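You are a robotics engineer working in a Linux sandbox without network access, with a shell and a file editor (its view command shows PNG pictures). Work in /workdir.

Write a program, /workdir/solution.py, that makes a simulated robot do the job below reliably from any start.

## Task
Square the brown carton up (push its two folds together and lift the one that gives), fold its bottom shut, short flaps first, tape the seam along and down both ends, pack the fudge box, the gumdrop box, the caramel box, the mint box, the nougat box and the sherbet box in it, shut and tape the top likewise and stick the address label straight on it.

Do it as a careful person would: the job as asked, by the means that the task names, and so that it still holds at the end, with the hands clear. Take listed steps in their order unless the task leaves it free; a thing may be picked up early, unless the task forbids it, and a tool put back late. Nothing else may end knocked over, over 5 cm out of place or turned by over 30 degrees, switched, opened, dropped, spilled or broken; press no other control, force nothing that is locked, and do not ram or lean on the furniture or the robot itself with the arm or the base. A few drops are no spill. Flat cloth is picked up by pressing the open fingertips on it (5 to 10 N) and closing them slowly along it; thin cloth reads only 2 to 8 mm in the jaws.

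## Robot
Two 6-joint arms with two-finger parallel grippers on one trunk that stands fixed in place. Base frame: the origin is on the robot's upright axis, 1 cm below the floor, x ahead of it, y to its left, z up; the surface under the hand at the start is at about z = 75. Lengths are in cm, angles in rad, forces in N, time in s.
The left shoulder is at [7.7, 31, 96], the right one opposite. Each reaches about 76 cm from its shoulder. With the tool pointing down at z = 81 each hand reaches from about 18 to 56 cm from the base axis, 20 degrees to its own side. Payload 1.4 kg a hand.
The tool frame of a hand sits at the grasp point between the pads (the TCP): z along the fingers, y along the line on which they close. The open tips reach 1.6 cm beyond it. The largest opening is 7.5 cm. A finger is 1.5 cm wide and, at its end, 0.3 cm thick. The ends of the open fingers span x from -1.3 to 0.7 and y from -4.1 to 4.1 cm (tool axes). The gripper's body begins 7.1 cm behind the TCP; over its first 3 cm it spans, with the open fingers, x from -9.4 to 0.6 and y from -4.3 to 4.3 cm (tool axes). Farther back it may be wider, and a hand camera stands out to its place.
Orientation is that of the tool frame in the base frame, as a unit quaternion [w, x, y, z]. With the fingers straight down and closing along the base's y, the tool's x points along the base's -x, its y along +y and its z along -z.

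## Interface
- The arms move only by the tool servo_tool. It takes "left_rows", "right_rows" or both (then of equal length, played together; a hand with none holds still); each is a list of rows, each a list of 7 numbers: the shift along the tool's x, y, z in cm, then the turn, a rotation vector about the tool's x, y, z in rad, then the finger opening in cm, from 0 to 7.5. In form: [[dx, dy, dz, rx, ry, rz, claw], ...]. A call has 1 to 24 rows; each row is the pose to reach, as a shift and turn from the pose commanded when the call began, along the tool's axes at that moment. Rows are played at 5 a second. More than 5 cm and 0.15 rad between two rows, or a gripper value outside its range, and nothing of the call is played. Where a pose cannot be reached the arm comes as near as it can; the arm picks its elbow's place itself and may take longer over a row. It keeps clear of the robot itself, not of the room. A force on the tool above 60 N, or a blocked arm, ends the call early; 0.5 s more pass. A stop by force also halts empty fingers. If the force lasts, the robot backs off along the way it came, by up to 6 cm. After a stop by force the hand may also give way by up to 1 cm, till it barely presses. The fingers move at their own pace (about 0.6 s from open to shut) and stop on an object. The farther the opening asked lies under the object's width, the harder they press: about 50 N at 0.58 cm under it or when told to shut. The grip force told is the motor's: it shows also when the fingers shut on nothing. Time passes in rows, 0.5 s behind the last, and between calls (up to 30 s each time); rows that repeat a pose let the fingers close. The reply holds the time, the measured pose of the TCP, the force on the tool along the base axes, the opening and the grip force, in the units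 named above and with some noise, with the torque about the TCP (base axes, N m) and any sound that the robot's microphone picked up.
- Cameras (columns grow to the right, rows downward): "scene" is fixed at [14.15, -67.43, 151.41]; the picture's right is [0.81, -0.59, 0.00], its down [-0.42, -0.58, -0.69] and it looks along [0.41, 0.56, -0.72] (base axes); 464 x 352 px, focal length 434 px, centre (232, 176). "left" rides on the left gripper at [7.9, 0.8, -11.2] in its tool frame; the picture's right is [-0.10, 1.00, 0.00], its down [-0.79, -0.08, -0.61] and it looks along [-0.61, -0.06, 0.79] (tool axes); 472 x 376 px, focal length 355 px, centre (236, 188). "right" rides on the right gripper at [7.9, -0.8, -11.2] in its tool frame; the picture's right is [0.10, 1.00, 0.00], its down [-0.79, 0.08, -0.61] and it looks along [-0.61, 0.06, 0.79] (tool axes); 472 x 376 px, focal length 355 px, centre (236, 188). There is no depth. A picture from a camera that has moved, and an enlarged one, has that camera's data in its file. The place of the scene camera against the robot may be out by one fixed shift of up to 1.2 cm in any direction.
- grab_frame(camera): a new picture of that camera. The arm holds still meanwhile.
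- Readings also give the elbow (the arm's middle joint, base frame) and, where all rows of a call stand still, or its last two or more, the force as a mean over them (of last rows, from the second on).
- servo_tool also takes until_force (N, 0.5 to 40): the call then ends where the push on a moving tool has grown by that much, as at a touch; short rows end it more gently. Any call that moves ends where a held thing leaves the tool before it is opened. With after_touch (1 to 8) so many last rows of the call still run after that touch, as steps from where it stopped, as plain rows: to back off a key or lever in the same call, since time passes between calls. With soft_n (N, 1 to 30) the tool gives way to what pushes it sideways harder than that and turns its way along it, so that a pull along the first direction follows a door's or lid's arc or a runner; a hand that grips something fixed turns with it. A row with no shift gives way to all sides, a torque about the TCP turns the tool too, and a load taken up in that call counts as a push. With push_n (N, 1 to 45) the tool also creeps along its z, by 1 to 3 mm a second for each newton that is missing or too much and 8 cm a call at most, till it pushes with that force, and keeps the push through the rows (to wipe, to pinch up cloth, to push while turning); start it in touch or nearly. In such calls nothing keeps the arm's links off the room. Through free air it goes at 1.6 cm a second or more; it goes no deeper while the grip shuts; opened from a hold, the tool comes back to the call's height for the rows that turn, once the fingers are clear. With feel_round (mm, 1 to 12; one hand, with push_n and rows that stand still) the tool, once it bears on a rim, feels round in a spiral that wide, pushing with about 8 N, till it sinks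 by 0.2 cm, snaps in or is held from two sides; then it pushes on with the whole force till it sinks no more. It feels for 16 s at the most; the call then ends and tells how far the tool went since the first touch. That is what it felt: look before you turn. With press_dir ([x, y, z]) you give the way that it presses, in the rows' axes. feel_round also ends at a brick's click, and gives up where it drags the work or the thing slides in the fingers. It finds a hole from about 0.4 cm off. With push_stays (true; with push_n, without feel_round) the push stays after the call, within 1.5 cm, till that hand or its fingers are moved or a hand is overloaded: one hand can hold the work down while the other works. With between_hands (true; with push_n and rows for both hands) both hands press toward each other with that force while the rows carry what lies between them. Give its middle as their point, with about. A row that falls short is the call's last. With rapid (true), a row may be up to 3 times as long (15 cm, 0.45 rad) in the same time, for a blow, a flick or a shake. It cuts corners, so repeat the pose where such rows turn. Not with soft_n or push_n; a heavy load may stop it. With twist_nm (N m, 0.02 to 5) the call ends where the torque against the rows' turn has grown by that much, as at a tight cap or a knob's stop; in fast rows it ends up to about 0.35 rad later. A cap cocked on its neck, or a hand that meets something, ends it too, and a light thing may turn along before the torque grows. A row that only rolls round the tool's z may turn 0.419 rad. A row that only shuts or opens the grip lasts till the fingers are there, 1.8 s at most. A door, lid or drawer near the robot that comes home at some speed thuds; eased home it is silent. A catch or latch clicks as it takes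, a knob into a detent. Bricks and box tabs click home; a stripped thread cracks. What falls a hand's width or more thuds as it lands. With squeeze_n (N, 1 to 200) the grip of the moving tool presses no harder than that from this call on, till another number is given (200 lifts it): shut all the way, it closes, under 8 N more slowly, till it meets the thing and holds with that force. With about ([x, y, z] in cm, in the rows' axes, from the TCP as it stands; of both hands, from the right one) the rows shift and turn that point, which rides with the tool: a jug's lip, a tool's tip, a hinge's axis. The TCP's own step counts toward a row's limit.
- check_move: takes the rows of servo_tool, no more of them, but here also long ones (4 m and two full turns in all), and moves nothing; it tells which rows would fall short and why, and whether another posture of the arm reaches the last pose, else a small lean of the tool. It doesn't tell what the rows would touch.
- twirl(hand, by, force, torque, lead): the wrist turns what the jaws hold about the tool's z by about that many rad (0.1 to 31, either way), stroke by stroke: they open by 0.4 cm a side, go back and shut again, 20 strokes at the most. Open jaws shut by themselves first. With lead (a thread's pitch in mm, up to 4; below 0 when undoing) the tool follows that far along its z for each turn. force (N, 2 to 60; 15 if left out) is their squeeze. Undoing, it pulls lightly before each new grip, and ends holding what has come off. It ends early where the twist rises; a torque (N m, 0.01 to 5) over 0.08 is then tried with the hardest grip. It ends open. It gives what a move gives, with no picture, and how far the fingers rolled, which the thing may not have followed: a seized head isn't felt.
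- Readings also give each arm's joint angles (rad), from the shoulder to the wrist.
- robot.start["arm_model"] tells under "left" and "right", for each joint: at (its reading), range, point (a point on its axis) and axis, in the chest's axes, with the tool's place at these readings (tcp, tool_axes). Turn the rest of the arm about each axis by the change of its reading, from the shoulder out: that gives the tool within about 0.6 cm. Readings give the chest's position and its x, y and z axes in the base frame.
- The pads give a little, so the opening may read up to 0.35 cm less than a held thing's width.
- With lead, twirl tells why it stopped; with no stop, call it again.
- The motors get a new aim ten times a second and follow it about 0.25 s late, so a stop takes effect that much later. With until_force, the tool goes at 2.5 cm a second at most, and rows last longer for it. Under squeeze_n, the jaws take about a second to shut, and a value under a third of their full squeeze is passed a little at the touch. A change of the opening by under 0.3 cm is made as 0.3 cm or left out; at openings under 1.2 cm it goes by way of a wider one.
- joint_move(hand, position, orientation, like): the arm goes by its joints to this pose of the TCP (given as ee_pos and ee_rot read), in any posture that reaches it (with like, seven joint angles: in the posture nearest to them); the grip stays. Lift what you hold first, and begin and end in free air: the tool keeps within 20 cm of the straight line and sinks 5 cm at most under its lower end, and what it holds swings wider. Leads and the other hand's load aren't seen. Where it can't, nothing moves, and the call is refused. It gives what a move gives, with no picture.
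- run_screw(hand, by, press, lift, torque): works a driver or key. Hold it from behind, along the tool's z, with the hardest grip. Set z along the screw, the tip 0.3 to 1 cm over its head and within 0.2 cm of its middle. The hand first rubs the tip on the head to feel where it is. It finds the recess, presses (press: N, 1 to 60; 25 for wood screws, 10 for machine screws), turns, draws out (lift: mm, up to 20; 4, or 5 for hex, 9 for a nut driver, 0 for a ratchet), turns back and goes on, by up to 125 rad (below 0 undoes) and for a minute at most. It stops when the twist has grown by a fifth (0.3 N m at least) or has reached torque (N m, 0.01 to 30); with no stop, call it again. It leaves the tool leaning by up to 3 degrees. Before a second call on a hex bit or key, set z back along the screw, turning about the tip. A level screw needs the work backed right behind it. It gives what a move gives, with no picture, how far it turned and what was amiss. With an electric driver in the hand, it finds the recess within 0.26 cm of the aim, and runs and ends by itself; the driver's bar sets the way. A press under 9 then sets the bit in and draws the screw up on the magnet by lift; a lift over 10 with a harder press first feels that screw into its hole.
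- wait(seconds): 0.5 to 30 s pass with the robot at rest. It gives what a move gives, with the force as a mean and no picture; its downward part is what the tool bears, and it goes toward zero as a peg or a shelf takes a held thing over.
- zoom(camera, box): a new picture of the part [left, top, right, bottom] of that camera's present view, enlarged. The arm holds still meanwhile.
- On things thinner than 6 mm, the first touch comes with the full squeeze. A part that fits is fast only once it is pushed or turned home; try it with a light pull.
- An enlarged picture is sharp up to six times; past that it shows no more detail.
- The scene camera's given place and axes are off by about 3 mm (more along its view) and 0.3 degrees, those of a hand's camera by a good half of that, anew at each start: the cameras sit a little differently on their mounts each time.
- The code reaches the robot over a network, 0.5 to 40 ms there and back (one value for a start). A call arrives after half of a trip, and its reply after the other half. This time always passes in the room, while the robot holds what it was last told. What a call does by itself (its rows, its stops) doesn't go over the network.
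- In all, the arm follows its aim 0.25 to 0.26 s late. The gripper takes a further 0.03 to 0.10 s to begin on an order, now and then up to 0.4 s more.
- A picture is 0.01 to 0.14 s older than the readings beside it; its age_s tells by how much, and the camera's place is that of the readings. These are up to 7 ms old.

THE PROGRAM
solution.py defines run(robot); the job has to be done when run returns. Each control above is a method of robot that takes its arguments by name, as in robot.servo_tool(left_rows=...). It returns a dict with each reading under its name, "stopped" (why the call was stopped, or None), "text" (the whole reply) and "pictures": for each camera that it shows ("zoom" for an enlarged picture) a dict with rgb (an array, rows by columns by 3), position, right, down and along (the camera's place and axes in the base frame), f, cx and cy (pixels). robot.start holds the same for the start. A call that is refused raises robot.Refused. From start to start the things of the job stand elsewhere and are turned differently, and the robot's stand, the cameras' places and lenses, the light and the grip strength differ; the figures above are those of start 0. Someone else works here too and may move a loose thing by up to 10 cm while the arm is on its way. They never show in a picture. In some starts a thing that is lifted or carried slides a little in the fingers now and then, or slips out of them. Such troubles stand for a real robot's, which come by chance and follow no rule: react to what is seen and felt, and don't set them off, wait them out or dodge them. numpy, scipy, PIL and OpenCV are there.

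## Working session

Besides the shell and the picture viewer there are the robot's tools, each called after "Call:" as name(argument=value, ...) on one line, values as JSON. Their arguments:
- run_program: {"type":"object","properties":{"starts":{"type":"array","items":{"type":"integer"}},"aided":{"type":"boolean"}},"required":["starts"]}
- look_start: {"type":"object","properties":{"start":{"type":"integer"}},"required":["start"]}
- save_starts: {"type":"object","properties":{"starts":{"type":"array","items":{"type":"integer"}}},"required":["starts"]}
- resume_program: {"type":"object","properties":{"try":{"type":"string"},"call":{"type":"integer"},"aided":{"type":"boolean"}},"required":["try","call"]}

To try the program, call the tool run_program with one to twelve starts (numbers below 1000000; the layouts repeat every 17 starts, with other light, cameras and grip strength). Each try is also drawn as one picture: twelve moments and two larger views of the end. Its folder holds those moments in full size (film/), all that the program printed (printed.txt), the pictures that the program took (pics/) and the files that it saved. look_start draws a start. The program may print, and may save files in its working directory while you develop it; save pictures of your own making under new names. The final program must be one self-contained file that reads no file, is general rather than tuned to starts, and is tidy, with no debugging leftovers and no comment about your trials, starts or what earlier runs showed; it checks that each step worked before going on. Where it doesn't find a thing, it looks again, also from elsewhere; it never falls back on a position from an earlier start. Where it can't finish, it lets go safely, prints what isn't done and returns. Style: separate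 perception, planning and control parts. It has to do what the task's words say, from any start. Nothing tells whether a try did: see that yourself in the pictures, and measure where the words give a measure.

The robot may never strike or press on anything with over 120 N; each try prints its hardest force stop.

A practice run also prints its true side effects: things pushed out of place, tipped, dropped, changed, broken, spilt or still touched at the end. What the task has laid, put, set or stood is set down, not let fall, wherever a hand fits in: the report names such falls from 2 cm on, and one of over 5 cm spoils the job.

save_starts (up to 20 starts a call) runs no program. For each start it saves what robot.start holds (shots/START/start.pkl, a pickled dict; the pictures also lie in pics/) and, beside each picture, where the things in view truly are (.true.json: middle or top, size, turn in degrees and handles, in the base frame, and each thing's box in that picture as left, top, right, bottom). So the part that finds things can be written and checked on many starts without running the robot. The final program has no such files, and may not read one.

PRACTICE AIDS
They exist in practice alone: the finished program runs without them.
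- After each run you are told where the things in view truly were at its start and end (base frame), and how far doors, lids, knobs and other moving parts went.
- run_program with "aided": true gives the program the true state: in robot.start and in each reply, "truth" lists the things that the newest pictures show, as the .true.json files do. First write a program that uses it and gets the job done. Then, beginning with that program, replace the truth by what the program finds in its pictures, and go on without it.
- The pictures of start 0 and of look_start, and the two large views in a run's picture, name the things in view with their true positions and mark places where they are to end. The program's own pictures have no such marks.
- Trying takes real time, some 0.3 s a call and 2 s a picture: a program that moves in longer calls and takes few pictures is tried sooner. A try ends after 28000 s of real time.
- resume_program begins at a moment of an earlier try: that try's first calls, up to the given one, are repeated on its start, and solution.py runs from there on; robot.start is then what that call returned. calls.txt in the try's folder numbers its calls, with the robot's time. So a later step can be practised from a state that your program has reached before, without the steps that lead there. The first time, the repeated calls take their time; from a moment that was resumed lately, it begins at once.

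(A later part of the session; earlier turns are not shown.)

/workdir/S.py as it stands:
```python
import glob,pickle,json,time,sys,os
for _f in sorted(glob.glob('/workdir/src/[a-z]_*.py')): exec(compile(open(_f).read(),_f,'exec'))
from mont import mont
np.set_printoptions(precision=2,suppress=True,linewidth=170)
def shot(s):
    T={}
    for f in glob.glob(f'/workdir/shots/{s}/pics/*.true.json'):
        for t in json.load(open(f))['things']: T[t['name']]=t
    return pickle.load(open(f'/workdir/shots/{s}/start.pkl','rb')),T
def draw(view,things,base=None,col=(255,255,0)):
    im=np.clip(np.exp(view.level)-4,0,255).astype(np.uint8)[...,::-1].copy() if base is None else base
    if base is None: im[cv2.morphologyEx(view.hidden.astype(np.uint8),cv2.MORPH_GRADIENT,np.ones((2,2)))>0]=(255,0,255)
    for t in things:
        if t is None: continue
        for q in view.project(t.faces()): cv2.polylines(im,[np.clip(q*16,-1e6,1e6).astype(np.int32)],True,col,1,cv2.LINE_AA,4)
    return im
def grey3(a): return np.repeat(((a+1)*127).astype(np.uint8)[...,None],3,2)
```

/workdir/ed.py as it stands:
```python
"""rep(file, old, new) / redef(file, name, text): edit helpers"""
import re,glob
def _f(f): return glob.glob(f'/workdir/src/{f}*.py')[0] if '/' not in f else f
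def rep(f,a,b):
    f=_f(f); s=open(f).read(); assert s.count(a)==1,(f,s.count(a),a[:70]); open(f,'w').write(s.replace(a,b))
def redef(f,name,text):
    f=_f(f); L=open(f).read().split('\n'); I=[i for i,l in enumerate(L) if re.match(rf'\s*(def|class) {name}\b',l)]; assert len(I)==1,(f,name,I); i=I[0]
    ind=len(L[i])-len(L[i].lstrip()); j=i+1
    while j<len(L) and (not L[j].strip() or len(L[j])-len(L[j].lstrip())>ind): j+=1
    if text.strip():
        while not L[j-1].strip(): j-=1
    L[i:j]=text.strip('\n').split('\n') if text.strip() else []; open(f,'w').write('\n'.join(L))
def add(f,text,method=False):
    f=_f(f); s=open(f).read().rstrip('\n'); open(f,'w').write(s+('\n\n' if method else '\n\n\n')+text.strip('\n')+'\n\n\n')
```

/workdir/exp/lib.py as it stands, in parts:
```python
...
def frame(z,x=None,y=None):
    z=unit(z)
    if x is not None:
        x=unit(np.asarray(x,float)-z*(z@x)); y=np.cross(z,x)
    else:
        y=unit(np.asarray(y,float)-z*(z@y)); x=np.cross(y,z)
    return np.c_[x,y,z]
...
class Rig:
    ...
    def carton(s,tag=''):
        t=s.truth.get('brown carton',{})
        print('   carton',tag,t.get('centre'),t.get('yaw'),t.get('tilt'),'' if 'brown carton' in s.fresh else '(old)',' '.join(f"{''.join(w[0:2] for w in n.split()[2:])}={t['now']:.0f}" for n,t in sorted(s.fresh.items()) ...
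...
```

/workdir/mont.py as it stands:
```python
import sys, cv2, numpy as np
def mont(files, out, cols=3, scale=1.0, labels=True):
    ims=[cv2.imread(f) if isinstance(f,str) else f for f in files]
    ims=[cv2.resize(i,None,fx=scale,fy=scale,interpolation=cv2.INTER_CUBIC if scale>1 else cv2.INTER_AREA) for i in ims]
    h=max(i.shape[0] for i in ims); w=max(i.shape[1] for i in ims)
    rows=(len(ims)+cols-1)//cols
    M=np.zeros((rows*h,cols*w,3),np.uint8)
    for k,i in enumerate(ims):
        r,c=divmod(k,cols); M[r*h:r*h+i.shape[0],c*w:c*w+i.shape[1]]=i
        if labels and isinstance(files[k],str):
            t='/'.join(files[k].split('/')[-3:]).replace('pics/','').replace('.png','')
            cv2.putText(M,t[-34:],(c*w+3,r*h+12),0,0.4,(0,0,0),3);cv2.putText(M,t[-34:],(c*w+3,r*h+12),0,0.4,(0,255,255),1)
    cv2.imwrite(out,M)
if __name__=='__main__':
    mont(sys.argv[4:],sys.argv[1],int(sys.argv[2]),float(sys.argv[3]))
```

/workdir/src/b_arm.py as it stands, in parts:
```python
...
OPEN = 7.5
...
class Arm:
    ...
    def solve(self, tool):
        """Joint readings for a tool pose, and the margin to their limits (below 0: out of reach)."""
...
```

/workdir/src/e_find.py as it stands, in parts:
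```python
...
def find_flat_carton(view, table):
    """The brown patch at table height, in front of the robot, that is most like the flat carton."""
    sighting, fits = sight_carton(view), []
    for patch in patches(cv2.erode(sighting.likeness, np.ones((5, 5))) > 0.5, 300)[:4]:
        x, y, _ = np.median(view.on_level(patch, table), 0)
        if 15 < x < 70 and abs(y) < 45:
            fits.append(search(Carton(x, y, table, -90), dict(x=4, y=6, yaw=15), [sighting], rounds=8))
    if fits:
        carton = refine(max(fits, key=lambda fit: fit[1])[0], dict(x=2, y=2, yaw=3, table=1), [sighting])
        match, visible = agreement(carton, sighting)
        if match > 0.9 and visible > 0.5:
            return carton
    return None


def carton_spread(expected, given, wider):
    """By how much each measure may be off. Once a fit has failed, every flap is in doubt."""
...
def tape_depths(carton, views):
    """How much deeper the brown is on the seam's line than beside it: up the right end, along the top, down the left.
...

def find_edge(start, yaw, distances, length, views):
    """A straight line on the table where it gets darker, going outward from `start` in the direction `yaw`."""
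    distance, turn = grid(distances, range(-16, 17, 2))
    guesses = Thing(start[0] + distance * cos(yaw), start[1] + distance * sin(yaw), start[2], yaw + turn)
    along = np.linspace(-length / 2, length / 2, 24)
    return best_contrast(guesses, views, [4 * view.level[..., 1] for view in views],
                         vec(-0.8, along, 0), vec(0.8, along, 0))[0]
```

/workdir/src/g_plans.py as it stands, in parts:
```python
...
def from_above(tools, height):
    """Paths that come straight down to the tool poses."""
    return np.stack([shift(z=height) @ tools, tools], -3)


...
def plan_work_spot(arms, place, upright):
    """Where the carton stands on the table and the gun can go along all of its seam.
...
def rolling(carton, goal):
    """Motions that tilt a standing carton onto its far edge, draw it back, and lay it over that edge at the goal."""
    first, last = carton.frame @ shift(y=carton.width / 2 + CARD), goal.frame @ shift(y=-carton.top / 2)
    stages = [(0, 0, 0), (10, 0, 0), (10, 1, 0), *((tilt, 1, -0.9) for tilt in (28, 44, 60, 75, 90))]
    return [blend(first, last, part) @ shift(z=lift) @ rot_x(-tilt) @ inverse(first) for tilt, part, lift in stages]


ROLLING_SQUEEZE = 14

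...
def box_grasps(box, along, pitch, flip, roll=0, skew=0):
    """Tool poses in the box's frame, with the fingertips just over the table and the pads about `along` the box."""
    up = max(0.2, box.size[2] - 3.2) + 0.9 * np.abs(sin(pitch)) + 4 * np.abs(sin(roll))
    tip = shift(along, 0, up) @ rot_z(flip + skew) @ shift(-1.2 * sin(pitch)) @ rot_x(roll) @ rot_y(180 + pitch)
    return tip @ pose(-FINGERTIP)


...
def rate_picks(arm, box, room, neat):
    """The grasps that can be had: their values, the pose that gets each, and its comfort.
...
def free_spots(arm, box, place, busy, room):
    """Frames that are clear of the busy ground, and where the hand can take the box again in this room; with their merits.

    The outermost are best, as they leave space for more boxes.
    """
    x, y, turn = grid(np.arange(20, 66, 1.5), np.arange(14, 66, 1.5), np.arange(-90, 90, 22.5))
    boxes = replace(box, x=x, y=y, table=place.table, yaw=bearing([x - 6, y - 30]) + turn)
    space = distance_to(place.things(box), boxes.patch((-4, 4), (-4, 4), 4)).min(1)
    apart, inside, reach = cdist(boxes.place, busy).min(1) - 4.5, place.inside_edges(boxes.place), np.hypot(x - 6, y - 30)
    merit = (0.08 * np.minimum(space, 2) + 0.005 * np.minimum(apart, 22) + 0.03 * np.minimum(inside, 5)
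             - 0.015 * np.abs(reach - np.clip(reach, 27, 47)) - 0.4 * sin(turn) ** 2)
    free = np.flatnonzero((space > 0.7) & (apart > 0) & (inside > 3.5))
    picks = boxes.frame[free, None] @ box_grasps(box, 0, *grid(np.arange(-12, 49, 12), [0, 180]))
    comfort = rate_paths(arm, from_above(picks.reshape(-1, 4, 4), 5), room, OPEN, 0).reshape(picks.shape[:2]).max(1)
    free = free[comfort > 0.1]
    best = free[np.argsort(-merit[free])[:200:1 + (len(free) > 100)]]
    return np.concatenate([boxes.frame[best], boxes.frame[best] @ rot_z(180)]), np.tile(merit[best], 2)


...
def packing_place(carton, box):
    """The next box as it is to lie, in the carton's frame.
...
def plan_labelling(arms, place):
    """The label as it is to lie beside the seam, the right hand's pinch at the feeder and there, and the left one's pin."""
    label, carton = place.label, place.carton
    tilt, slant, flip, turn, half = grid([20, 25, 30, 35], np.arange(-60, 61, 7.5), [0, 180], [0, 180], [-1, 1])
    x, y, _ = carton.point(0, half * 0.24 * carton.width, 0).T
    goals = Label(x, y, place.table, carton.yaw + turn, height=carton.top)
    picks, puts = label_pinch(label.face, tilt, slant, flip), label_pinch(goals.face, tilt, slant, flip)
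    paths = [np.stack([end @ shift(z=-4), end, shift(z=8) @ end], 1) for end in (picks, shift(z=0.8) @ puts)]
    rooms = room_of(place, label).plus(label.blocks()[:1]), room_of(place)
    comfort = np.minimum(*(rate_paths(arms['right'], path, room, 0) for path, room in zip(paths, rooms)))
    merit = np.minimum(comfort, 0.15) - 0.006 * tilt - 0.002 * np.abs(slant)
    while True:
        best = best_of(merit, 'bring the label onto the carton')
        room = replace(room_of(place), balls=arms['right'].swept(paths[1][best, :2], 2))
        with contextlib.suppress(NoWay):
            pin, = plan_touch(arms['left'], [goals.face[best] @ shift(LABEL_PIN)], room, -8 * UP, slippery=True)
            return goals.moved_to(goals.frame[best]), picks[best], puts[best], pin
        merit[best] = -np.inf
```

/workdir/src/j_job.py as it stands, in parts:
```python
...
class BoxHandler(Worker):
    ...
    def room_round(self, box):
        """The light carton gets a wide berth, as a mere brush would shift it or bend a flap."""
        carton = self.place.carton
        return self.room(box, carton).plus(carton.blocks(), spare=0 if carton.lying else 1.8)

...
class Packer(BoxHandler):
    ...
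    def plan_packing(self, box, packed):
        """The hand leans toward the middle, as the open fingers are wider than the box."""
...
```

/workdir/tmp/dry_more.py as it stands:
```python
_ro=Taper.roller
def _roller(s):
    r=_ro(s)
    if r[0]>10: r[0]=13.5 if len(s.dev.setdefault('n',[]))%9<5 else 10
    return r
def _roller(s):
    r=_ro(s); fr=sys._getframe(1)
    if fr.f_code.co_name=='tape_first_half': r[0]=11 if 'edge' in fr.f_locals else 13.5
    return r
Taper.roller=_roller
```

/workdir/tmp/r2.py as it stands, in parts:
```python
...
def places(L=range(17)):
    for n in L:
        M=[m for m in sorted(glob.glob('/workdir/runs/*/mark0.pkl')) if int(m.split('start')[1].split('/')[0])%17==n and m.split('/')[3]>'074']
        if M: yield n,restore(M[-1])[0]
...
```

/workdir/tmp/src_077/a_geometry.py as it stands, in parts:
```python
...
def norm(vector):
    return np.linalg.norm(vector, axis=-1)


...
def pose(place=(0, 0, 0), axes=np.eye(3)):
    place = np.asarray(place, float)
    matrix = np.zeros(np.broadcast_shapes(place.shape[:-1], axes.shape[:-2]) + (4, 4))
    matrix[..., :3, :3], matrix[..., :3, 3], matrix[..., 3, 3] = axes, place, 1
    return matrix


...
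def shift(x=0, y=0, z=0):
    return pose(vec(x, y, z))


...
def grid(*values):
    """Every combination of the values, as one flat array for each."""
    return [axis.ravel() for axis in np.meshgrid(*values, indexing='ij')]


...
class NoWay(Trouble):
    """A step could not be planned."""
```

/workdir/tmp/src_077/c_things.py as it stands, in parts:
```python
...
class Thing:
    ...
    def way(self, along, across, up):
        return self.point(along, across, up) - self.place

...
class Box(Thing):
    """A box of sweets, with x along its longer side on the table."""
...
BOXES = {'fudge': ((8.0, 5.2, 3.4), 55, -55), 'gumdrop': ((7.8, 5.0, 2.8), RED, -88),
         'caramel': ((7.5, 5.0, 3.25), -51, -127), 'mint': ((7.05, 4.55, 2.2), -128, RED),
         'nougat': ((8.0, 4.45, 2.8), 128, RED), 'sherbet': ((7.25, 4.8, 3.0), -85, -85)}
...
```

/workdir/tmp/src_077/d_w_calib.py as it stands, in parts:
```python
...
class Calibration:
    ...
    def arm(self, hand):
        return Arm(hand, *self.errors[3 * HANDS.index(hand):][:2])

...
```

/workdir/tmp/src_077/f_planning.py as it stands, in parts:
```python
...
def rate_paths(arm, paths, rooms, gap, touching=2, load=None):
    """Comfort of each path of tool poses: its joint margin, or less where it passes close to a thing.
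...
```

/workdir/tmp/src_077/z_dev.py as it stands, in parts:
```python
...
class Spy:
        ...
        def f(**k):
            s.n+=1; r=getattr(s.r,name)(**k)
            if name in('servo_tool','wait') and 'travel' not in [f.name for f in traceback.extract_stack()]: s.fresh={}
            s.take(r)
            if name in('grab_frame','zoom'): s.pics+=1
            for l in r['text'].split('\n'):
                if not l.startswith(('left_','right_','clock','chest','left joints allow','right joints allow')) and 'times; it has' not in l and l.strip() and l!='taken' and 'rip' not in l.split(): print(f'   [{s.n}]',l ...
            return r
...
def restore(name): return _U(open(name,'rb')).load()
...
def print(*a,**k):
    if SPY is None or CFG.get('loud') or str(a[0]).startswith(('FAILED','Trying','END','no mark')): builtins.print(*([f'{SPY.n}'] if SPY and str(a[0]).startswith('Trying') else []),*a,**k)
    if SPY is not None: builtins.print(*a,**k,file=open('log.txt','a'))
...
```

```bash
cd /workdir && export PYTHONPATH=$PYTHONPATH:. OMP_NUM_THREADS=1 OPENBLAS_NUM_THREADS=1 && python - <<'E'
from ed import *
rep('g_',"(tilt, 1, -0.9)","(tilt, 1, -0.2)")
rep('g_',"ROLLING_SQUEEZE = 14","ROLLING_SQUEEZE = 11")
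rep('e_',"""        return None
    return replace(carton, N=min""","""        return None
    if carton.lying and carton.other_end_shut and stands_bottom_up(carton, [sighting.view for sighting in sightings]):
        return None
    return replace(carton, N=min""")
rep('e_',"def find_edge(",'''def stands_bottom_up(carton, views):
    """Its outline is then much the same as on its side, but the tape is on top."""
    return (tape_depths(replace(carton, lying=False, other_end_shut=False), views)[3:-3] > 0.15).sum() > 4


def find_edge(''')
E
./build; ls runs/077_start6/look*; cat tmp/rc.py; python tmp/rc.py 077_start6 2>&1 | tail -8; time python dry.py 2>&1 | cut -c1-400
```

```text
runs/077_start6/look0066.pkl
runs/077_start6/look0072.pkl
runs/077_start6/look0087.pkl
runs/077_start6/look0105.pkl
runs/077_start6/look0124.pkl
runs/077_start6/look0143.pkl
runs/077_start6/look0159.pkl
runs/077_start6/look0175.pkl
runs/077_start6/look0206.pkl
runs/077_start6/look0225.pkl
runs/077_start6/look0235.pkl
runs/077_start6/look0256.pkl
runs/077_start6/look0276.pkl
runs/077_start6/look0294.pkl
runs/077_start6/look0313.pkl
runs/077_start6/look0328.pkl
runs/077_start6/look0342.pkl
runs/077_start6/look0353.pkl
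runs/077_start6/look0367.pkl
runs/077_start6/look0379.pkl
runs/077_start6/look0392.pkl
runs/077_start6/look0402.pkl
runs/077_start6/look0412.pkl
runs/077_start6/look0419.pkl
runs/077_start6/look0473.pkl
runs/077_start6/look0478.pkl
runs/077_start6/look0485.pkl
runs/077_start6/look0538.pkl
runs/077_start6/look0543.pkl
runs/077_start6/look0557.pkl
runs/077_start6/look0573.pkl
runs/077_start6/look0589.pkl
runs/077_start6/look0605.pkl
"""replay logged carton looks with the present fit: rc.py RUN.."""
from tmp.lc import *
def flaps_true(L,c):
    t=true_carton(L['truth']); R=L['G'][:3,:3]@true_carton.R; A=t[3]; e='t' if c.other_end_shut else 'b'; o={}
    for w,v in (('f',R[:,1]),('b',-R[:,1]),('r',R[:,0]),('l',-R[:,0])):
        n=max(FLAPS,key=lambda n:-c.hinge(n)[:3,1]@v); o[n]=A.get(w+e,np.nan)
    return o
def one(p):
    L=restore(p)
    if L.get('name')!='look_at_carton': return
    t=truth_of(L); b=L['before'].carton; k={a:v for a,v in L['k'].items() if a!='or_else'}
    if t is None: return
    if b.other_end_shut: b=replace(b,corner=t.corner)
    ends=[i for i,s in enumerate(L['shots']) if s.camera=='scene']
    for j,w in enumerate((1,2,4)):
        e=ends[min(j,len(ends)-1)]; S=[sight_carton(L['cal'].view(s)) for s in [s for s in L['shots'][:e] if s.camera!='scene'][-4:]+[L['shots'][e]]]
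        for x in (b,*L['k'].get('or_else',())):
            c=fit_carton(x,carton_spread(x,k,w),S)
            if c: break
        if c: break
    tag=p[5:].replace('_start',':').replace('/look','@')[:-4]
    if not c: return tag,w,None,None
    M=np.sum([misfit(c,s) for s in S],0); F=flaps_true(L,c)
    return tag,w,M[0]/M[1],np.array([np.hypot(c.x-t.x,c.y-t.y),c.yaw-t.yaw,c.corner-t.corner]+[getattr(c,n)-F[n] for n in FLAPS])
if __name__=='__main__':
    R=[r for r in Pool(2).map(one,sorted(p for a in sys.argv[1:] for p in glob.glob(f'runs/{a.replace(":","_start")}{"" if ":" in a else "*"}/look*.pkl')),1) if r]
    E=np.abs([r[3] for r in R if r[2] is not None]); print(len(R),'err pct 50/90',np.nanpercentile(E,[50,90],axis=0).round(1).tolist())
    for r in R:
        if r[2] is None: print(r[0],'rejected',end='; ')
        elif r[1]>1 or r[2]>.05 or (np.abs(r[3])>[1,3.5,5,7,9,7,9]).any(): print(r[0],'w',r[1],'%.2f'%r[2],r[3].round(1))
20 err pct 50/90 [[0.1, 0.4, 0.5, 0.8, 2.5, 0.4, 2.0], [0.3, 0.9, 1.1, 2.0, 3.1, 2.1, 3.9]]
077:6@0573 w 4 0.01 [ 0.2 -0.3 -0.4 -2.   nan  nan  1.2]
077:6@0589 w 4 0.01 [ 0.4 -0.2 -0.1 -1.9  nan  nan  3.1]
077:6@0605 w 4 0.01 [ 0.4 -0.4  0.1 18.9  nan  nan  2.6]
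0 (45,-17,-49) 15s real
1 (44,-14,-44) 15s real
2 (41,-5,-40) 12s real; FAILED pack the fudge box Trouble('it did not work in several tries') until:42 < pack:232 < g:97 < <lambda>:747 < one:39
3 (42,-6,-40) 12s real; FAILED pack the fudge box Trouble('it did not work in several tries') until:42 < pack:232 < g:97 < <lambda>:747 < one:39
4 (42,-6,-40) 17s real
5 (42,-6,-42) 19s real; FAILED pack the sherbet box Trouble('it did not work in several tries') until:42 < pack:232 < g:97 < <lambda>:747 < one:39
6 (42,-6,-39) 14s real
7 (42,-6,-40) 15s real
8 (42,-6,-40) 16s real
9 (46,-10,-42) 16s real
10 (44,-12,-45) 17s real; ~a pose is out of the right arm's reach; FAILED stick the label on Trouble("a pose is out of the right arm's reach") move:70 < _move:107 < stick_label:708 < <lambda>:53 < until:35
11 (41,-6,-42) 17s real
12 (42,-6,-40) 18s real
13 (42,-6,-40) 15s 
14 (45,-11,-43) 14s real
15 (41,-6,-42) 13s real
16 (43,-6,-38) 14s real
real	2m18.052s
user	4m1.970s
sys	0m15.219s
```

```bash
cd /workdir && export PYTHONPATH=$PYTHONPATH:. OMP_NUM_THREADS=1 OPENBLAS_NUM_THREADS=1 && cat > tmp/p4.py <<'E'
from S import *
import S
for n in sys.argv[1:]:
    J=restore(f'tmp/dry/fail{n}.pkl'); P=J.place; name=[k for k in BOXES if k in P.boxes][0]; box=P.boxes[name]
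    c=P.carton; print(n,name,box.size.round(1),box.place.round(1),round(box.yaw),'carton',c.place.round(1),round(c.yaw),c.L,c.N,c.F,c.R,'dist',norm(c.place[:2]-[6,30]).round(1))
    g,p,cf=rate_picks(J.hands.arm['left'],box,J.room_round(box),True); print(len(cf), sorted(set(zip(g[1].astype(int).tolist(),g[2].astype(int).tolist()))))
    try: J.plan_packing(box,packing_place(P.carton,box))
    except Trouble as e: print(e)
E
python tmp/p4.py 2 3 5; python tmp/p3.py 2 3 5
```

```text
2 fudge [9.3 4.  6. ] [24.5 48.5 74.8] 23 carton [43.   5.5 74.8] -29 -16.32 0.0 0.0 0.0 dist 44.4
41 [(6, 0), (12, 0), (18, 0), (24, 0), (30, 0), (36, 0), (42, 0)]
there is no way to move the box
3 fudge [7.7 5.  3.3] [27.5 51.5 75.1] 45 carton [43.   5.5 75.1] -28 -16.32 0.0 0.0 0.0 dist 44.4
57 [(-24, 0), (-18, 0), (-12, 0), (-6, 0), (0, 0), (6, 0), (12, 0), (18, 0), (24, 0), (30, 0), (36, 0)]
there is no way to move the box
5 sherbet [7.8 5.2 3.2] [26.  51.5 73. ] -133 carton [45.   5.5 73. ] -28 -16.32 0.0 0.0 0.0 dist 46.1
52 [(-12, 180), (-6, 180), (0, 180), (6, 180), (12, 180), (18, 180), (24, 180), (30, 180), (36, 180), (42, 180)]
there is no way to move the boxTraceback (most recent call last):
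  File "/workdir/tmp/p3.py", line 17, in <module>
    print(n,name,box.size,P.carton.contents[0].size,P.carton.L)
                          ~~~~~~~~~~~~~~~~~^^^
IndexError: tuple index out of range
```

```bash
cd /workdir && export PYTHONPATH=$PYTHONPATH:. OMP_NUM_THREADS=1 OPENBLAS_NUM_THREADS=1 && cat > tmp/p5.py <<'E'
from tmp.r2 import *
import S
for n,J in places([int(a) for a in sys.argv[1:]] or range(17)):
    P=J.place; P.carton=plan_work_spot(J.hands.arm,P,True); P.boxes={}; P.gun=None; out=[]
    for name,(shape,_,_) in BOXES.items():
        box=Box(40,40,P.table,10,shape=shape)
        def pt(arm, box, goals, merits, room, goal_room, release, neat):
            G=np.array(grid(np.linspace(-1, 1, 7) * (box.size[0] / 2 - 1.5), np.arange(-78, 79, 6), [0]))
            puts = goals[:, None] @ box_grasps(box, *G)
            e=rate_paths(arm, from_above(puts.reshape(-1, 4, 4), 5), goal_room, release, 0).reshape(puts.shape[:2]).max(0)
            ok=e>0.02; out.append(f'{name[0]} '+(f'p{G[1][ok].min():.0f}..{G[1][ok].max():.0f} a{G[0][ok].min():.1f}..{G[0][ok].max():.1f} c{e.max():.2f}' if ok.any() else 'NONE'))
            raise NoWay('x')
        S.plan_transfer=pt
        try: J.plan_packing(box,packing_place(P.carton,box))
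        except Trouble: pass
        P.carton=replace(P.carton,contents=(*P.carton.contents,packing_place(P.carton,box)))
    print(n,f(P.carton),'%.1f z%.1f'%(norm(P.carton.place[:2]-[6,30]),P.table),*out,sep=' | ')
E
python tmp/p5.py
```

```text
0 | (43,7,-27) | 43.6 z75.2 | f p-66..-18 a-2.5..1.7 c0.14 | g p-30..12 a-2.4..2.4 c0.17 | c p-66..-18 a-2.2..1.5 c0.18 | m p-24..6 a-2.0..2.0 c0.23 | n p-72..-12 a-2.5..2.5 c0.21 | s p-72..-18 a-2.1..2.1 c0.20
1 | (44,8,-29) | 43.7 z74.2 | f p-66..-18 a-2.5..1.7 c0.14 | g p-30..12 a-2.4..2.4 c0.17 | c p-66..-18 a-2.2..1.5 c0.18 | m p-24..6 a-2.0..2.0 c0.24 | n p-72..-12 a-2.5..2.5 c0.22 | s p-72..-18 a-2.1..2.1 c0.20
2 | (43,6,-29) | 44.4 z74.8 | f p-66..-18 a-2.5..1.7 c0.15 | g p-30..12 a-2.4..2.4 c0.19 | c p-66..-18 a-2.2..1.5 c0.19 | m p-24..6 a-2.0..2.0 c0.26 | n p-72..-12 a-2.5..2.5 c0.23 | s p-72..-18 a-2.1..2.1 c0.21
3 | (43,6,-28) | 44.4 z75.1 | f p-66..-18 a-2.5..1.7 c0.14 | g p-30..12 a-2.4..2.4 c0.18 | c p-66..-18 a-2.2..1.5 c0.18 | m p-24..6 a-2.0..2.0 c0.24 | n p-72..-12 a-2.5..2.5 c0.22 | s p-72..-18 a-2.1..2.1 c0.20
4 | (44,6,-30) | 45.2 z75.1 | f p-66..-18 a-2.5..1.7 c0.14 | g p-30..12 a-2.4..2.4 c0.17 | c p-66..-18 a-2.2..1.5 c0.18 | m p-24..6 a-2.0..2.0 c0.23 | n p-72..-12 a-2.5..2.5 c0.21 | s p-72..-18 a-2.1..2.1 c0.20
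5 | (45,6,-28) | 46.1 z73.0 | f p-66..-18 a-2.5..1.7 c0.15 | g p-30..12 a-2.4..2.4 c0.18 | c p-66..-18 a-2.2..1.5 c0.19 | m p-24..6 a-2.0..2.0 c0.25 | n p-72..-12 a-2.5..2.5 c0.22 | s p-72..-18 a-2.1..2.1 c0.21
6 | (43,8,-24) | 42.8 z74.3 | f p-66..-18 a-2.5..1.7 c0.15 | g p-30..12 a-2.4..2.4 c0.18 | c p-66..-18 a-2.2..1.5 c0.19 | m p-24..6 a-2.0..2.0 c0.25 | n p-72..-12 a-2.5..2.5 c0.22 | s p-72..-18 a-2.1..2.1 c0.21
7 | (43,7,-27) | 43.6 z74.7 | f p-66..-18 a-2.5..1.7 c0.13 | g p-30..6 a-2.4..2.4 c0.16 | c p-66..-18 a-2.2..1.5 c0.16 | m p-24..6 a-2.0..2.0 c0.20 | n p-72..-12 a-2.5..2.5 c0.20 | s p-72..-18 a-2.1..2.1 c0.19
8 | (43,6,-29) | 44.4 z75.0 | f p-66..-18 a-2.5..1.7 c0.14 | g p-30..12 a-2.4..2.4 c0.17 | c p-66..-18 a-2.2..1.5 c0.18 | m p-24..6 a-2.0..2.0 c0.23 | n p-72..-12 a-2.5..2.5 c0.21 | s p-72..-18 a-2.1..2.1 c0.20
9 | (45,7,-28) | 45.3 z74.2 | f p-66..-18 a-2.5..1.7 c0.14 | g p-30..12 a-2.4..2.4 c0.17 | c p-66..-18 a-2.2..1.5 c0.18 | m p-24..6 a-2.0..2.0 c0.24 | n p-72..-12 a-2.5..2.5 c0.22 | s p-72..-18 a-2.1..2.1 c0.20
10 | (44,4,-31) | 46.0 z75.6 | f p-66..-18 a-2.5..1.7 c0.15 | g p-30..12 a-2.4..2.4 c0.18 | c p-66..-18 a-2.2..1.5 c0.19 | m p-24..6 a-2.0..2.0 c0.25 | n p-72..-12 a-2.5..2.5 c0.22 | s p-72..-18 a-2.1..2.1 c0.20
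11 | (43,7,-28) | 43.6 z75.1 | f p-66..-18 a-2.5..1.7 c0.14 | g p-30..12 a-2.4..2.4 c0.17 | c p-66..-18 a-2.2..1.5 c0.18 | m p-24..6 a-2.0..2.0 c0.23 | n p-72..-12 a-2.5..2.5 c0.21 | s p-72..-18 a-2.1..2.1 c0.20
12 | (43,6,-28) | 44.4 z74.5 | f p-66..-18 a-2.5..1.7 c0.15 | g p-30..12 a-2.4..2.4 c0.18 | c p-66..-18 a-2.2..1.5 c0.19 | m p-24..6 a-2.0..2.0 c0.25 | n p-72..-12 a-2.5..2.5 c0.22 | s p-72..-18 a-2.1..2.1 c0.20
14 | (44,8,-29) | 43.7 z74.6 | f p-66..-18 a-2.5..1.7 c0.15 | g p-30..12 a-2.4..2.4 c0.18 | c p-66..-18 a-2.2..1.5 c0.19 | m p-24..6 a-2.0..2.0 c0.25 | n p-72..-12 a-2.5..2.5 c0.22 | s p-72..-18 a-2.1..2.1 c0.20
15 | (43,4,-31) | 45.2 z75.3 | f p-66..-18 a-2.5..1.7 c0.15 | g p-30..12 a-2.4..2.4 c0.18 | c p-66..-18 a-2.2..1.5 c0.19 | m p-24..6 a-2.0..2.0 c0.25 | n p-72..-12 a-2.5..2.5 c0.22 | s p-72..-18 a-2.1..2.1 c0.21
16 | (43,8,-24) | 42.8 z74.3 | f p-66..-18 a-2.5..1.7 c0.14 | g p-30..12 a-2.4..2.4 c0.18 | c p-66..-18 a-2.2..1.5 c0.18 | m p-24..6 a-2.0..2.0 c0.24 | n p-72..-12 a-2.5..2.5 c0.22 | s p-72..-18 a-2.1..2.1 c0.20
```

```bash
cd /workdir && export PYTHONPATH=$PYTHONPATH:. OMP_NUM_THREADS=1 OPENBLAS_NUM_THREADS=1 && ./show grid && python - <<'E'
from ed import *
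rep('g_',"""    picks = boxes.frame[free, None] @ box_grasps(box, 0, *grid(np.arange(-12, 49, 12), [0, 180]))
    comfort = rate_paths(arm, from_above(picks.reshape(-1, 4, 4), 5), room, OPEN, 0).reshape(picks.shape[:2]).max(1)
    free = free[comfort > 0.1]
""","""    picks = boxes.frame[free, None] @ box_grasps(box, 0, *grid([-18, -36, 6, -48], [0, 180]))
    possible = rate_paths(arm, from_above(picks.reshape(-1, 4, 4), 5), room, OPEN, 0).reshape(-1, 4, 2).max(2) > 0.1
    merit[free] += 0.2 * possible[:, :2].sum(1)
    free = free[possible.any(1)]
""")
rep('g_',"The outermost are best, as they leave space for more boxes.","Best are those that allow the pitches needed for packing, and then the outermost, as they leave space for more boxes.")
E
./build; python dry.py 2 3 5 0 9 10 12 14 16 2>&1 | cut -c1-400; cat > tmp/p6.py <<'E'
from S import *
J=restore('tmp/dry/fail10.pkl'); P=J.place
goal,pick,put,pin=plan_labelling(J.hands.arm,P); print(P.carton.place,P.carton.yaw,goal,P.label)
T=pose(goal.way([0, 0, 0, -2, -4, -4], 0, [1.3, 1.5, 1.5, 1.8, 2.5, 6])) @ put
print(J.hands.arm['right'].solve(T)); print(put)
E
python tmp/p6.py
```

```text
# a_geometry.py
def grid(*values):
    """Every combination of the values, as one flat array for each."""
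    return [axis.ravel() for axis in np.meshgrid(*values, indexing='ij')]
2 (41,-5,-40) 15s real
3 (42,-6,-40) 15s real
5 (42,-6,-42) 16s real
0 (45,-17,-49) 16s real
9 (46,-10,-42) 17s real
10 (44,-12,-45) 18s real; ~a pose is out of the right arm's reach; FAILED stick the label on Trouble("a pose is out of the right arm's reach") move:70 < _move:107 < stick_label:708 < <lambda>:53 < until:35
12 (42,-6,-40) 18s real
14 (45,-11,-43) 14s real
16 (43,-6,-38) 14s real
[44.    4.   75.64] -31.22623917043549 Label(x=np.float64(41.874767927641386), y=np.float64(0.4944488566885177), table=np.float64(75.6415555874123), yaw=np.float64(148.7737608295645), scale=1.0, height=np.float64(10.448151266548194), bent=0.0) Label(x=np.float64(70.11077059858233), y=np.float64(-50.66114946952139), table=np.float64(75.6415555874123), yaw=np.float64(20.83113638501879), scale=1.0, height=np.float64(7.5402682987487095), bent=0.0)
(array([[ 0.26,  1.04,  1.04,  1.11, -1.2 , -0.38],
       [ 0.26,  1.03,  1.04,  1.11, -1.2 , -0.38],
       [ 0.26,  1.03,  1.04,  1.11, -1.2 , -0.38],
       [ 0.24,  1.14,  0.82,  1.29, -1.2 , -0.45],
       [ 0.21,  1.33,  0.43,  1.57, -1.2 , -0.52],
       [ 0.21,  1.35,  0.24,  1.73, -1.2 , -0.52]]), array([ 0.33,  0.33,  0.33,  0.22, -0.03, -0.19]))
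[[-0.86 -0.43 -0.27 44.8 ]
 [-0.41  0.26  0.88 -3.83]
 [-0.3   0.87 -0.4  86.63]
 [ 0.    0.    0.    1.  ]]
```

```bash
cd /workdir && export PYTHONPATH=$PYTHONPATH:. OMP_NUM_THREADS=1 OPENBLAS_NUM_THREADS=1 && python - <<'E'
from ed import *
rep('g_',"""    paths = [np.stack([end @ shift(z=-4), end, shift(z=8) @ end], 1) for end in (picks, shift(z=0.8) @ puts)]
""","""    paths = [np.stack([pose(lying.way(along, 0, up)) @ pinch for along, up in ((-4.5, 0), (0, 0), (2, 8), (-4, 5))], 1)
             for lying, pinch in ((label, picks), (goals, shift(z=0.8) @ puts))]
""")
E
./build; python dry.py 2>&1 | cut -c1-400; echo '{"trace":["roll_over","press_flap"]}' > dev.json
```

```text
0 (45,-17,-49) 15s real
1 (44,-14,-44) 16s real
2 (41,-5,-40) 15s real
3 (42,-6,-40) 15s real
4 (42,-6,-40) 15s real
5 (42,-6,-42) 16s real
6 (42,-6,-39) 16s real
7 (42,-6,-40) 15s real
8 (42,-6,-40) 16s real
9 (46,-10,-42) 16s real
10 (44,-12,-45) 15s real
11 (41,-6,-42) 17s real
12 (42,-6,-40) 16s real
13 (42,-6,-40) 15s 
14 (45,-11,-43) 14s real
15 (41,-6,-42) 13s real
16 (43,-6,-38) 14s real
```

Call:
run_program(starts=[0,1,2,3,4,5,6,9,10,12,14,16], aided=true)

```text
start 0: the program ran to its end; ended at 362 s after 190 calls; force stops 0; side effects: none; picture: runs/078_start0/film.png
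truly, at the start (base frame, cm): brown carton middle [47.1, -13.5, 75.1], turned -98.0 degrees; fudge box middle [38.7, 12.8, 76.7], turned -3.0 degrees; brown carton inside top [42.6, -12.9, 83.8], turned -98.0 degrees; gumdrop box middle [43.8, 29.8, 76.4], turned -14.0 degrees; caramel box middle [67.9, 15.6, 76.6], turned -75.0 degrees; mint box middle [53.1, 19.8, 76.1], turned 42.0 degrees; nougat box middle [74.0, -3.4, 76.4], turned -162.0 degrees; sherbet box middle [66.1, 30.1, 76.5], turned 49.0 degrees; address label middle [63.0, -40.9, 82.5], turned -94.0 degrees; brown carton left bottom flap middle [38.6, -8.8, 75.8], turned to 0.0 degrees (shut 90.0, open 0.0); brown carton front bottom flap middle [37.8, -12.2, 75.1], turned to 0.0 degrees (shut 90.0, open 0.0); brown carton left wall middle [47.5, -10.0, 75.8], turned to 2.0 degrees (shut 90.0, open 0.0); brown carton back bottom flap middle [35.5, -29.1, 76.1], turned to 0.0 degrees (shut 90.0, open 0.0); brown carton right bottom flap middle [35.4, -32.6, 75.4], turned to -0.0 degrees (shut 90.0, open 0.0); brown carton back wall middle [44.8, -30.3, 76.1], turned to 178.0 degrees (shut 90.0, open 0.0); brown carton left top flap middle [56.4, -11.2, 75.8], turned to 0.0 degrees (shut 90.0, open 0.0)
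truly, at the end (base frame, cm): brown carton middle [47.1, -13.5, 75.1], turned -98.0 degrees; fudge box middle [45.1, 46.9, 76.7], turned 114.0 degrees; brown carton inside top [42.6, -12.9, 83.8], turned -98.0 degrees; gumdrop box middle [43.8, 29.8, 76.4], turned -14.0 degrees; caramel box middle [53.5, 30.7, 76.6], turned -87.0 degrees; mint box middle [51.0, 39.3, 76.1], turned 102.0 degrees; nougat box middle [73.8, 8.5, 76.4], turned 179.0 degrees; sherbet box middle [66.1, 30.1, 76.5], turned 49.0 degrees; address label middle [63.0, -40.9, 82.5], turned -94.0 degrees; brown carton left top flap middle [56.4, -11.2, 75.8], turned to 0.0 degrees (shut 90.0, open 0.0); brown carton left wall middle [47.5, -10.0, 75.8], turned to 2.0 degrees (shut 90.0, open 0.0); brown carton front top flap middle [56.4, -14.7, 75.1], turned to 0.0 degrees (shut 90.0, open 0.0); leaflet middle [89.9, -5.7, 88.2], turned -94.0 degrees; brown carton left bottom flap middle [38.6, -8.8, 75.8], turned to 0.0 degrees (shut 90.0, open 0.0); brown carton front bottom flap middle [37.8, -12.2, 75.1], turned to 0.0 degrees (shut 90.0, open 0.0)
truly, parts that move: brown carton left bottom flap turns from 90 (shut) to 0 (open) degrees: 0 at the start, 0 to 0 on the way, 0 at the end; brown carton front bottom flap turns from 90 (shut) to 0 (open) degrees: 0 at the start, 0 to 0 on the way, 0 at the end; brown carton left wall turns from 90 (shut) to 0 (open) degrees: 2 at the start, 2 to 2 on the way, 2 at the end; brown carton back bottom flap turns from 90 (shut) to 0 (open) degrees: 0 at the start, 0 to 0 on the way, 0 at the end; brown carton right bottom flap turns from 90 (shut) to 0 (open) degrees: -0 at the start, -0 to -0 on the way, -0 at the end; brown carton back wall turns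 from 90 (shut) to 0 (open) degrees: 178 at the start, 178 to 178 on the way, 178 at the end; brown carton left top flap turns from 90 (shut) to 0 (open) degrees: 0 at the start, 0 to 0 on the way, 0 at the end; brown carton front top flap turns from 90 (shut) to 0 (open) degrees: 0 at the start, 0 to 0 on the way, 0 at the end
FAILED make room for the carton 189 Trouble('it did not work in several tries') until:2029 < gather_boxes:2176 < run:2893

start 1: the program ran to its end; ended at 371 s after 197 calls; force stops 0; side effects: none; picture: runs/078_start1/film.png
truly, at the start (base frame, cm): brown carton middle [46.5, -4.1, 74.3], turned -95.0 degrees; fudge box middle [42.2, 34.6, 75.9], turned 44.0 degrees; brown carton inside top [42.1, -3.7, 83.0], turned -95.0 degrees; gumdrop box middle [64.3, 24.8, 75.6], turned 28.0 degrees; caramel box middle [53.7, 21.0, 75.8], turned -161.0 degrees; mint box middle [40.2, 19.8, 75.3], turned 95.0 degrees; nougat box middle [65.6, -2.1, 75.6], turned 171.0 degrees; sherbet box middle [74.4, 9.6, 75.7], turned -69.0 degrees; address label middle [61.4, -41.0, 81.7], turned -95.0 degrees; brown carton left bottom flap middle [37.8, 0.2, 75.0], turned to 0.0 degrees (shut 90.0, open 0.0); brown carton front bottom flap middle [37.2, -3.3, 74.3], turned to 0.0 degrees (shut 90.0, open 0.0); brown carton left wall middle [46.8, -0.6, 75.0], turned to 2.0 degrees (shut 90.0, open 0.0); red tape gun middle [44.2, -52.7, 77.0], turned 5.0 degrees; brown carton left top flap middle [55.8, -1.4, 75.0], turned to 0.0 degrees (shut 90.0, open 0.0); brown carton right bottom flap middle [35.8, -23.7, 74.6], turned to -0.0 degrees (shut 90.0, open 0.0); brown carton back bottom flap middle [35.7, -20.2, 75.3], turned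 to 0.0 degrees (shut 90.0, open 0.0)
truly, at the end (base frame, cm): brown carton middle [43.4, -4.7, 74.3], turned -86.0 degrees; fudge box middle [42.2, 34.6, 75.9], turned 44.0 degrees; brown carton inside top [39.0, -5.1, 83.0], turned -86.0 degrees; gumdrop box middle [64.3, 24.8, 75.6], turned 28.0 degrees; caramel box middle [53.7, 21.0, 75.8], turned -161.0 degrees; mint box middle [48.1, 46.4, 75.3], turned 112.0 degrees; nougat box middle [65.7, -2.1, 75.6], turned 171.0 degrees; sherbet box middle [74.4, 9.6, 75.7], turned -69.0 degrees; address label middle [61.4, -41.0, 81.7], turned -95.0 degrees; brown carton left top flap middle [52.1, -0.5, 75.0], turned to 0.3 degrees (shut 90.0, open 0.0); brown carton front top flap middle [52.8, -4.0, 74.3], turned to -0.0 degrees (shut 90.0, open 0.0); brown carton left wall middle [43.1, -1.2, 75.0], turned to 2.0 degrees (shut 90.0, open 0.0); brown carton left bottom flap middle [34.2, -1.9, 75.0], turned to 0.0 degrees (shut 90.0, open 0.0); brown carton back top flap middle [54.1, -20.9, 75.3], turned to 0.0 degrees (shut 90.0, open 0.0); brown carton front bottom flap middle [34.1, -5.4, 74.3], turned to 0.0 degrees (shut 90.0, open 0.0); brown carton back wall middle [44.7, -21.7, 75.3], turned to 178.0 degrees (shut 90.0, open 0.0)
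truly, parts that move: brown carton left bottom flap turns from 90 (shut) to 0 (open) degrees: 0 at the start, 0 to 0 on the way, 0 at the end; brown carton front bottom flap turns from 90 (shut) to 0 (open) degrees: 0 at the start, 0 to 0 on the way, 0 at the end; brown carton left wall turns from 90 (shut) to 0 (open) degrees: 2 at the start, 2 to 2 on the way, 2 at the end; brown carton left top flap turns from 90 (shut) to 0 (open) degrees: 0 at the start, 0 to 0.4 on the way, 0.3 at the end; brown carton right bottom flap turns from 90 (shut) to 0 (open) degrees: -0 at the start, -0 to -0 on the way, -0 at the end; brown carton back bottom flap turns from 90 (shut) to 0 (open) degrees: 0 at the start, 0 to 0 on the way, 0 at the end; brown carton right wall turns from 90 (shut) to 0 (open) degrees: 2 at the start, 2 to 2 on the way, 2 at the end; brown carton back wall turns from 90 (shut) to 0 (open) degrees: 178 at the start, 178 to 178 on the way, 178 at the end
92 Trying again: the mint box has been moved
110 Trying again: a move was cut short (stopped in row 5 (left hand): the held thing left the tool; the commanded pose is now the measured one)
FAILED make room for the carton 196 Trouble('it did not work in several tries') until:2029 < gather_boxes:2176 < run:2893

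start 2: the program ran to its end; ended at 629 s after 347 calls; force stops 0; side effects: none; picture: runs/078_start2/film.png
truly, at the start (base frame, cm): brown carton middle [34.9, -5.5, 74.8], turned -104.0 degrees; brown carton inside top [30.6, -4.4, 83.5], turned -104.0 degrees; gumdrop box middle [36.8, 18.5, 76.0], turned 158.0 degrees; caramel box middle [48.8, 10.9, 76.2], turned -96.0 degrees; mint box middle [46.9, 25.0, 75.7], turned -162.0 degrees; nougat box middle [25.4, 38.9, 76.0], turned -77.0 degrees; sherbet box middle [44.4, 35.3, 76.1], turned 137.0 degrees; address label middle [54.3, -30.1, 82.1], turned -94.0 degrees; brown carton left bottom flap middle [27.0, 0.1, 75.5], turned to 0.0 degrees (shut 90.0, open 0.0); brown carton front bottom flap middle [25.8, -3.2, 74.8], turned to 0.0 degrees (shut 90.0, open 0.0); brown carton left wall middle [35.8, -2.1, 75.5], turned to 2.0 degrees (shut 90.0, open 0.0); brown carton back bottom flap middle [21.7, -19.7, 75.8], turned to 0.0 degrees (shut 90.0, open 0.0); brown carton back wall middle [30.8, -21.9, 75.8], turned to 178.0 degrees (shut 90.0, open 0.0); brown carton left top flap middle [44.5, -4.3, 75.5], turned to 0.0 degrees (shut 90.0, open 0.0); brown carton front top flap middle [44.0, -7.8, 74.8], turned to 0.0 degrees (shut 90.0, open 0.0); brown carton back top flap middle [39.9, -24.2, 75.8], turned to 0.0 degrees (shut 90.0, open 0.0)
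truly, at the end (base frame, cm): brown carton middle [28.7, -29.0, 88.3], turned -17.0 degrees; fudge box middle [28.4, 48.0, 76.3], turned -29.0 degrees; brown carton inside top [31.3, -20.7, 92.7], turned -17.0 degrees; gumdrop box middle [44.5, 47.7, 76.0], turned 115.0 degrees; caramel box middle [53.6, 41.8, 76.2], turned -75.0 degrees; mint box middle [36.1, 40.2, 75.7], turned -71.0 degrees; nougat box middle [25.4, 38.9, 76.0], turned -77.0 degrees; sherbet box middle [44.4, 35.3, 76.1], turned 137.0 degrees; address label middle [54.3, -30.1, 82.1], turned -94.0 degrees; brown carton back bottom flap middle [34.0, -14.3, 97.3], turned to 24.3 degrees (shut 90.0, open 0.0); brown carton left bottom flap middle [24.0, -18.6, 92.5], turned to 96.3 degrees (shut 90.0, open 0.0); brown carton left wall middle [20.0, -17.2, 88.3], turned to 87.7 degrees (shut 90.0, open 0.0); brown carton front bottom flap middle [28.7, -29.1, 97.6], turned to -0.9 degrees (shut 90.0, open 0.0); brown carton back wall middle [34.5, -12.6, 88.3], turned to 92.3 degrees (shut 90.0, open 0.0); brown carton right bottom flap middle [39.2, -23.0, 92.5], turned to 95.2 degrees (shut 90.0, open 0.0); brown carton left top flap middle [20.0, -17.2, 79.3], turned to 0.3 degrees (shut 90.0, open 0.0)
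truly, parts that move: brown carton left bottom flap turns from 90 (shut) to 0 (open) degrees: 0 at the start, -1.1 to 159 on the way, 96.3 at the end; brown carton front bottom flap turns from 90 (shut) to 0 (open) degrees: 0 at the start, -5.4 to 0.6 on the way, -0.9 at the end; brown carton left wall turns from 90 (shut) to 0 (open) degrees: 2 at the start, 2 to 107.4 on the way, 87.7 at the end; brown carton back bottom flap turns from 90 (shut) to 0 (open) degrees: 0 at the start, -21.9 to 47.3 on the way, 24.3 at the end; brown carton back wall turns from 90 (shut) to 0 (open) degrees: 178 at the start, 45 to 178 on the way, 92.3 at the end; brown carton left top flap turns from 90 (shut) to 0 (open) degrees: 0 at the start, 0 to 0.3 on the way, 0.3 at the end; brown carton front top flap turns from 90 (shut) to 0 (open) degrees: 0 at the start, 0 to 1.1 on the way, 0.9 at the end; brown carton back top flap turns from 90 (shut) to 0 (open) degrees: 0 at the start, -7 to 1.2 on the way, -1 at the end
130 Trying again: a move was cut short (stopped in row 5 (left hand): the held thing left the tool; the commanded pose is now the measured one)
FAILED fold the long bottom flaps 346 Trouble('it did not work in several tries') until:2029 < shape:2034 < fold_long_flap:2572 < fold_long_bottom_flaps:2576 < run:2893

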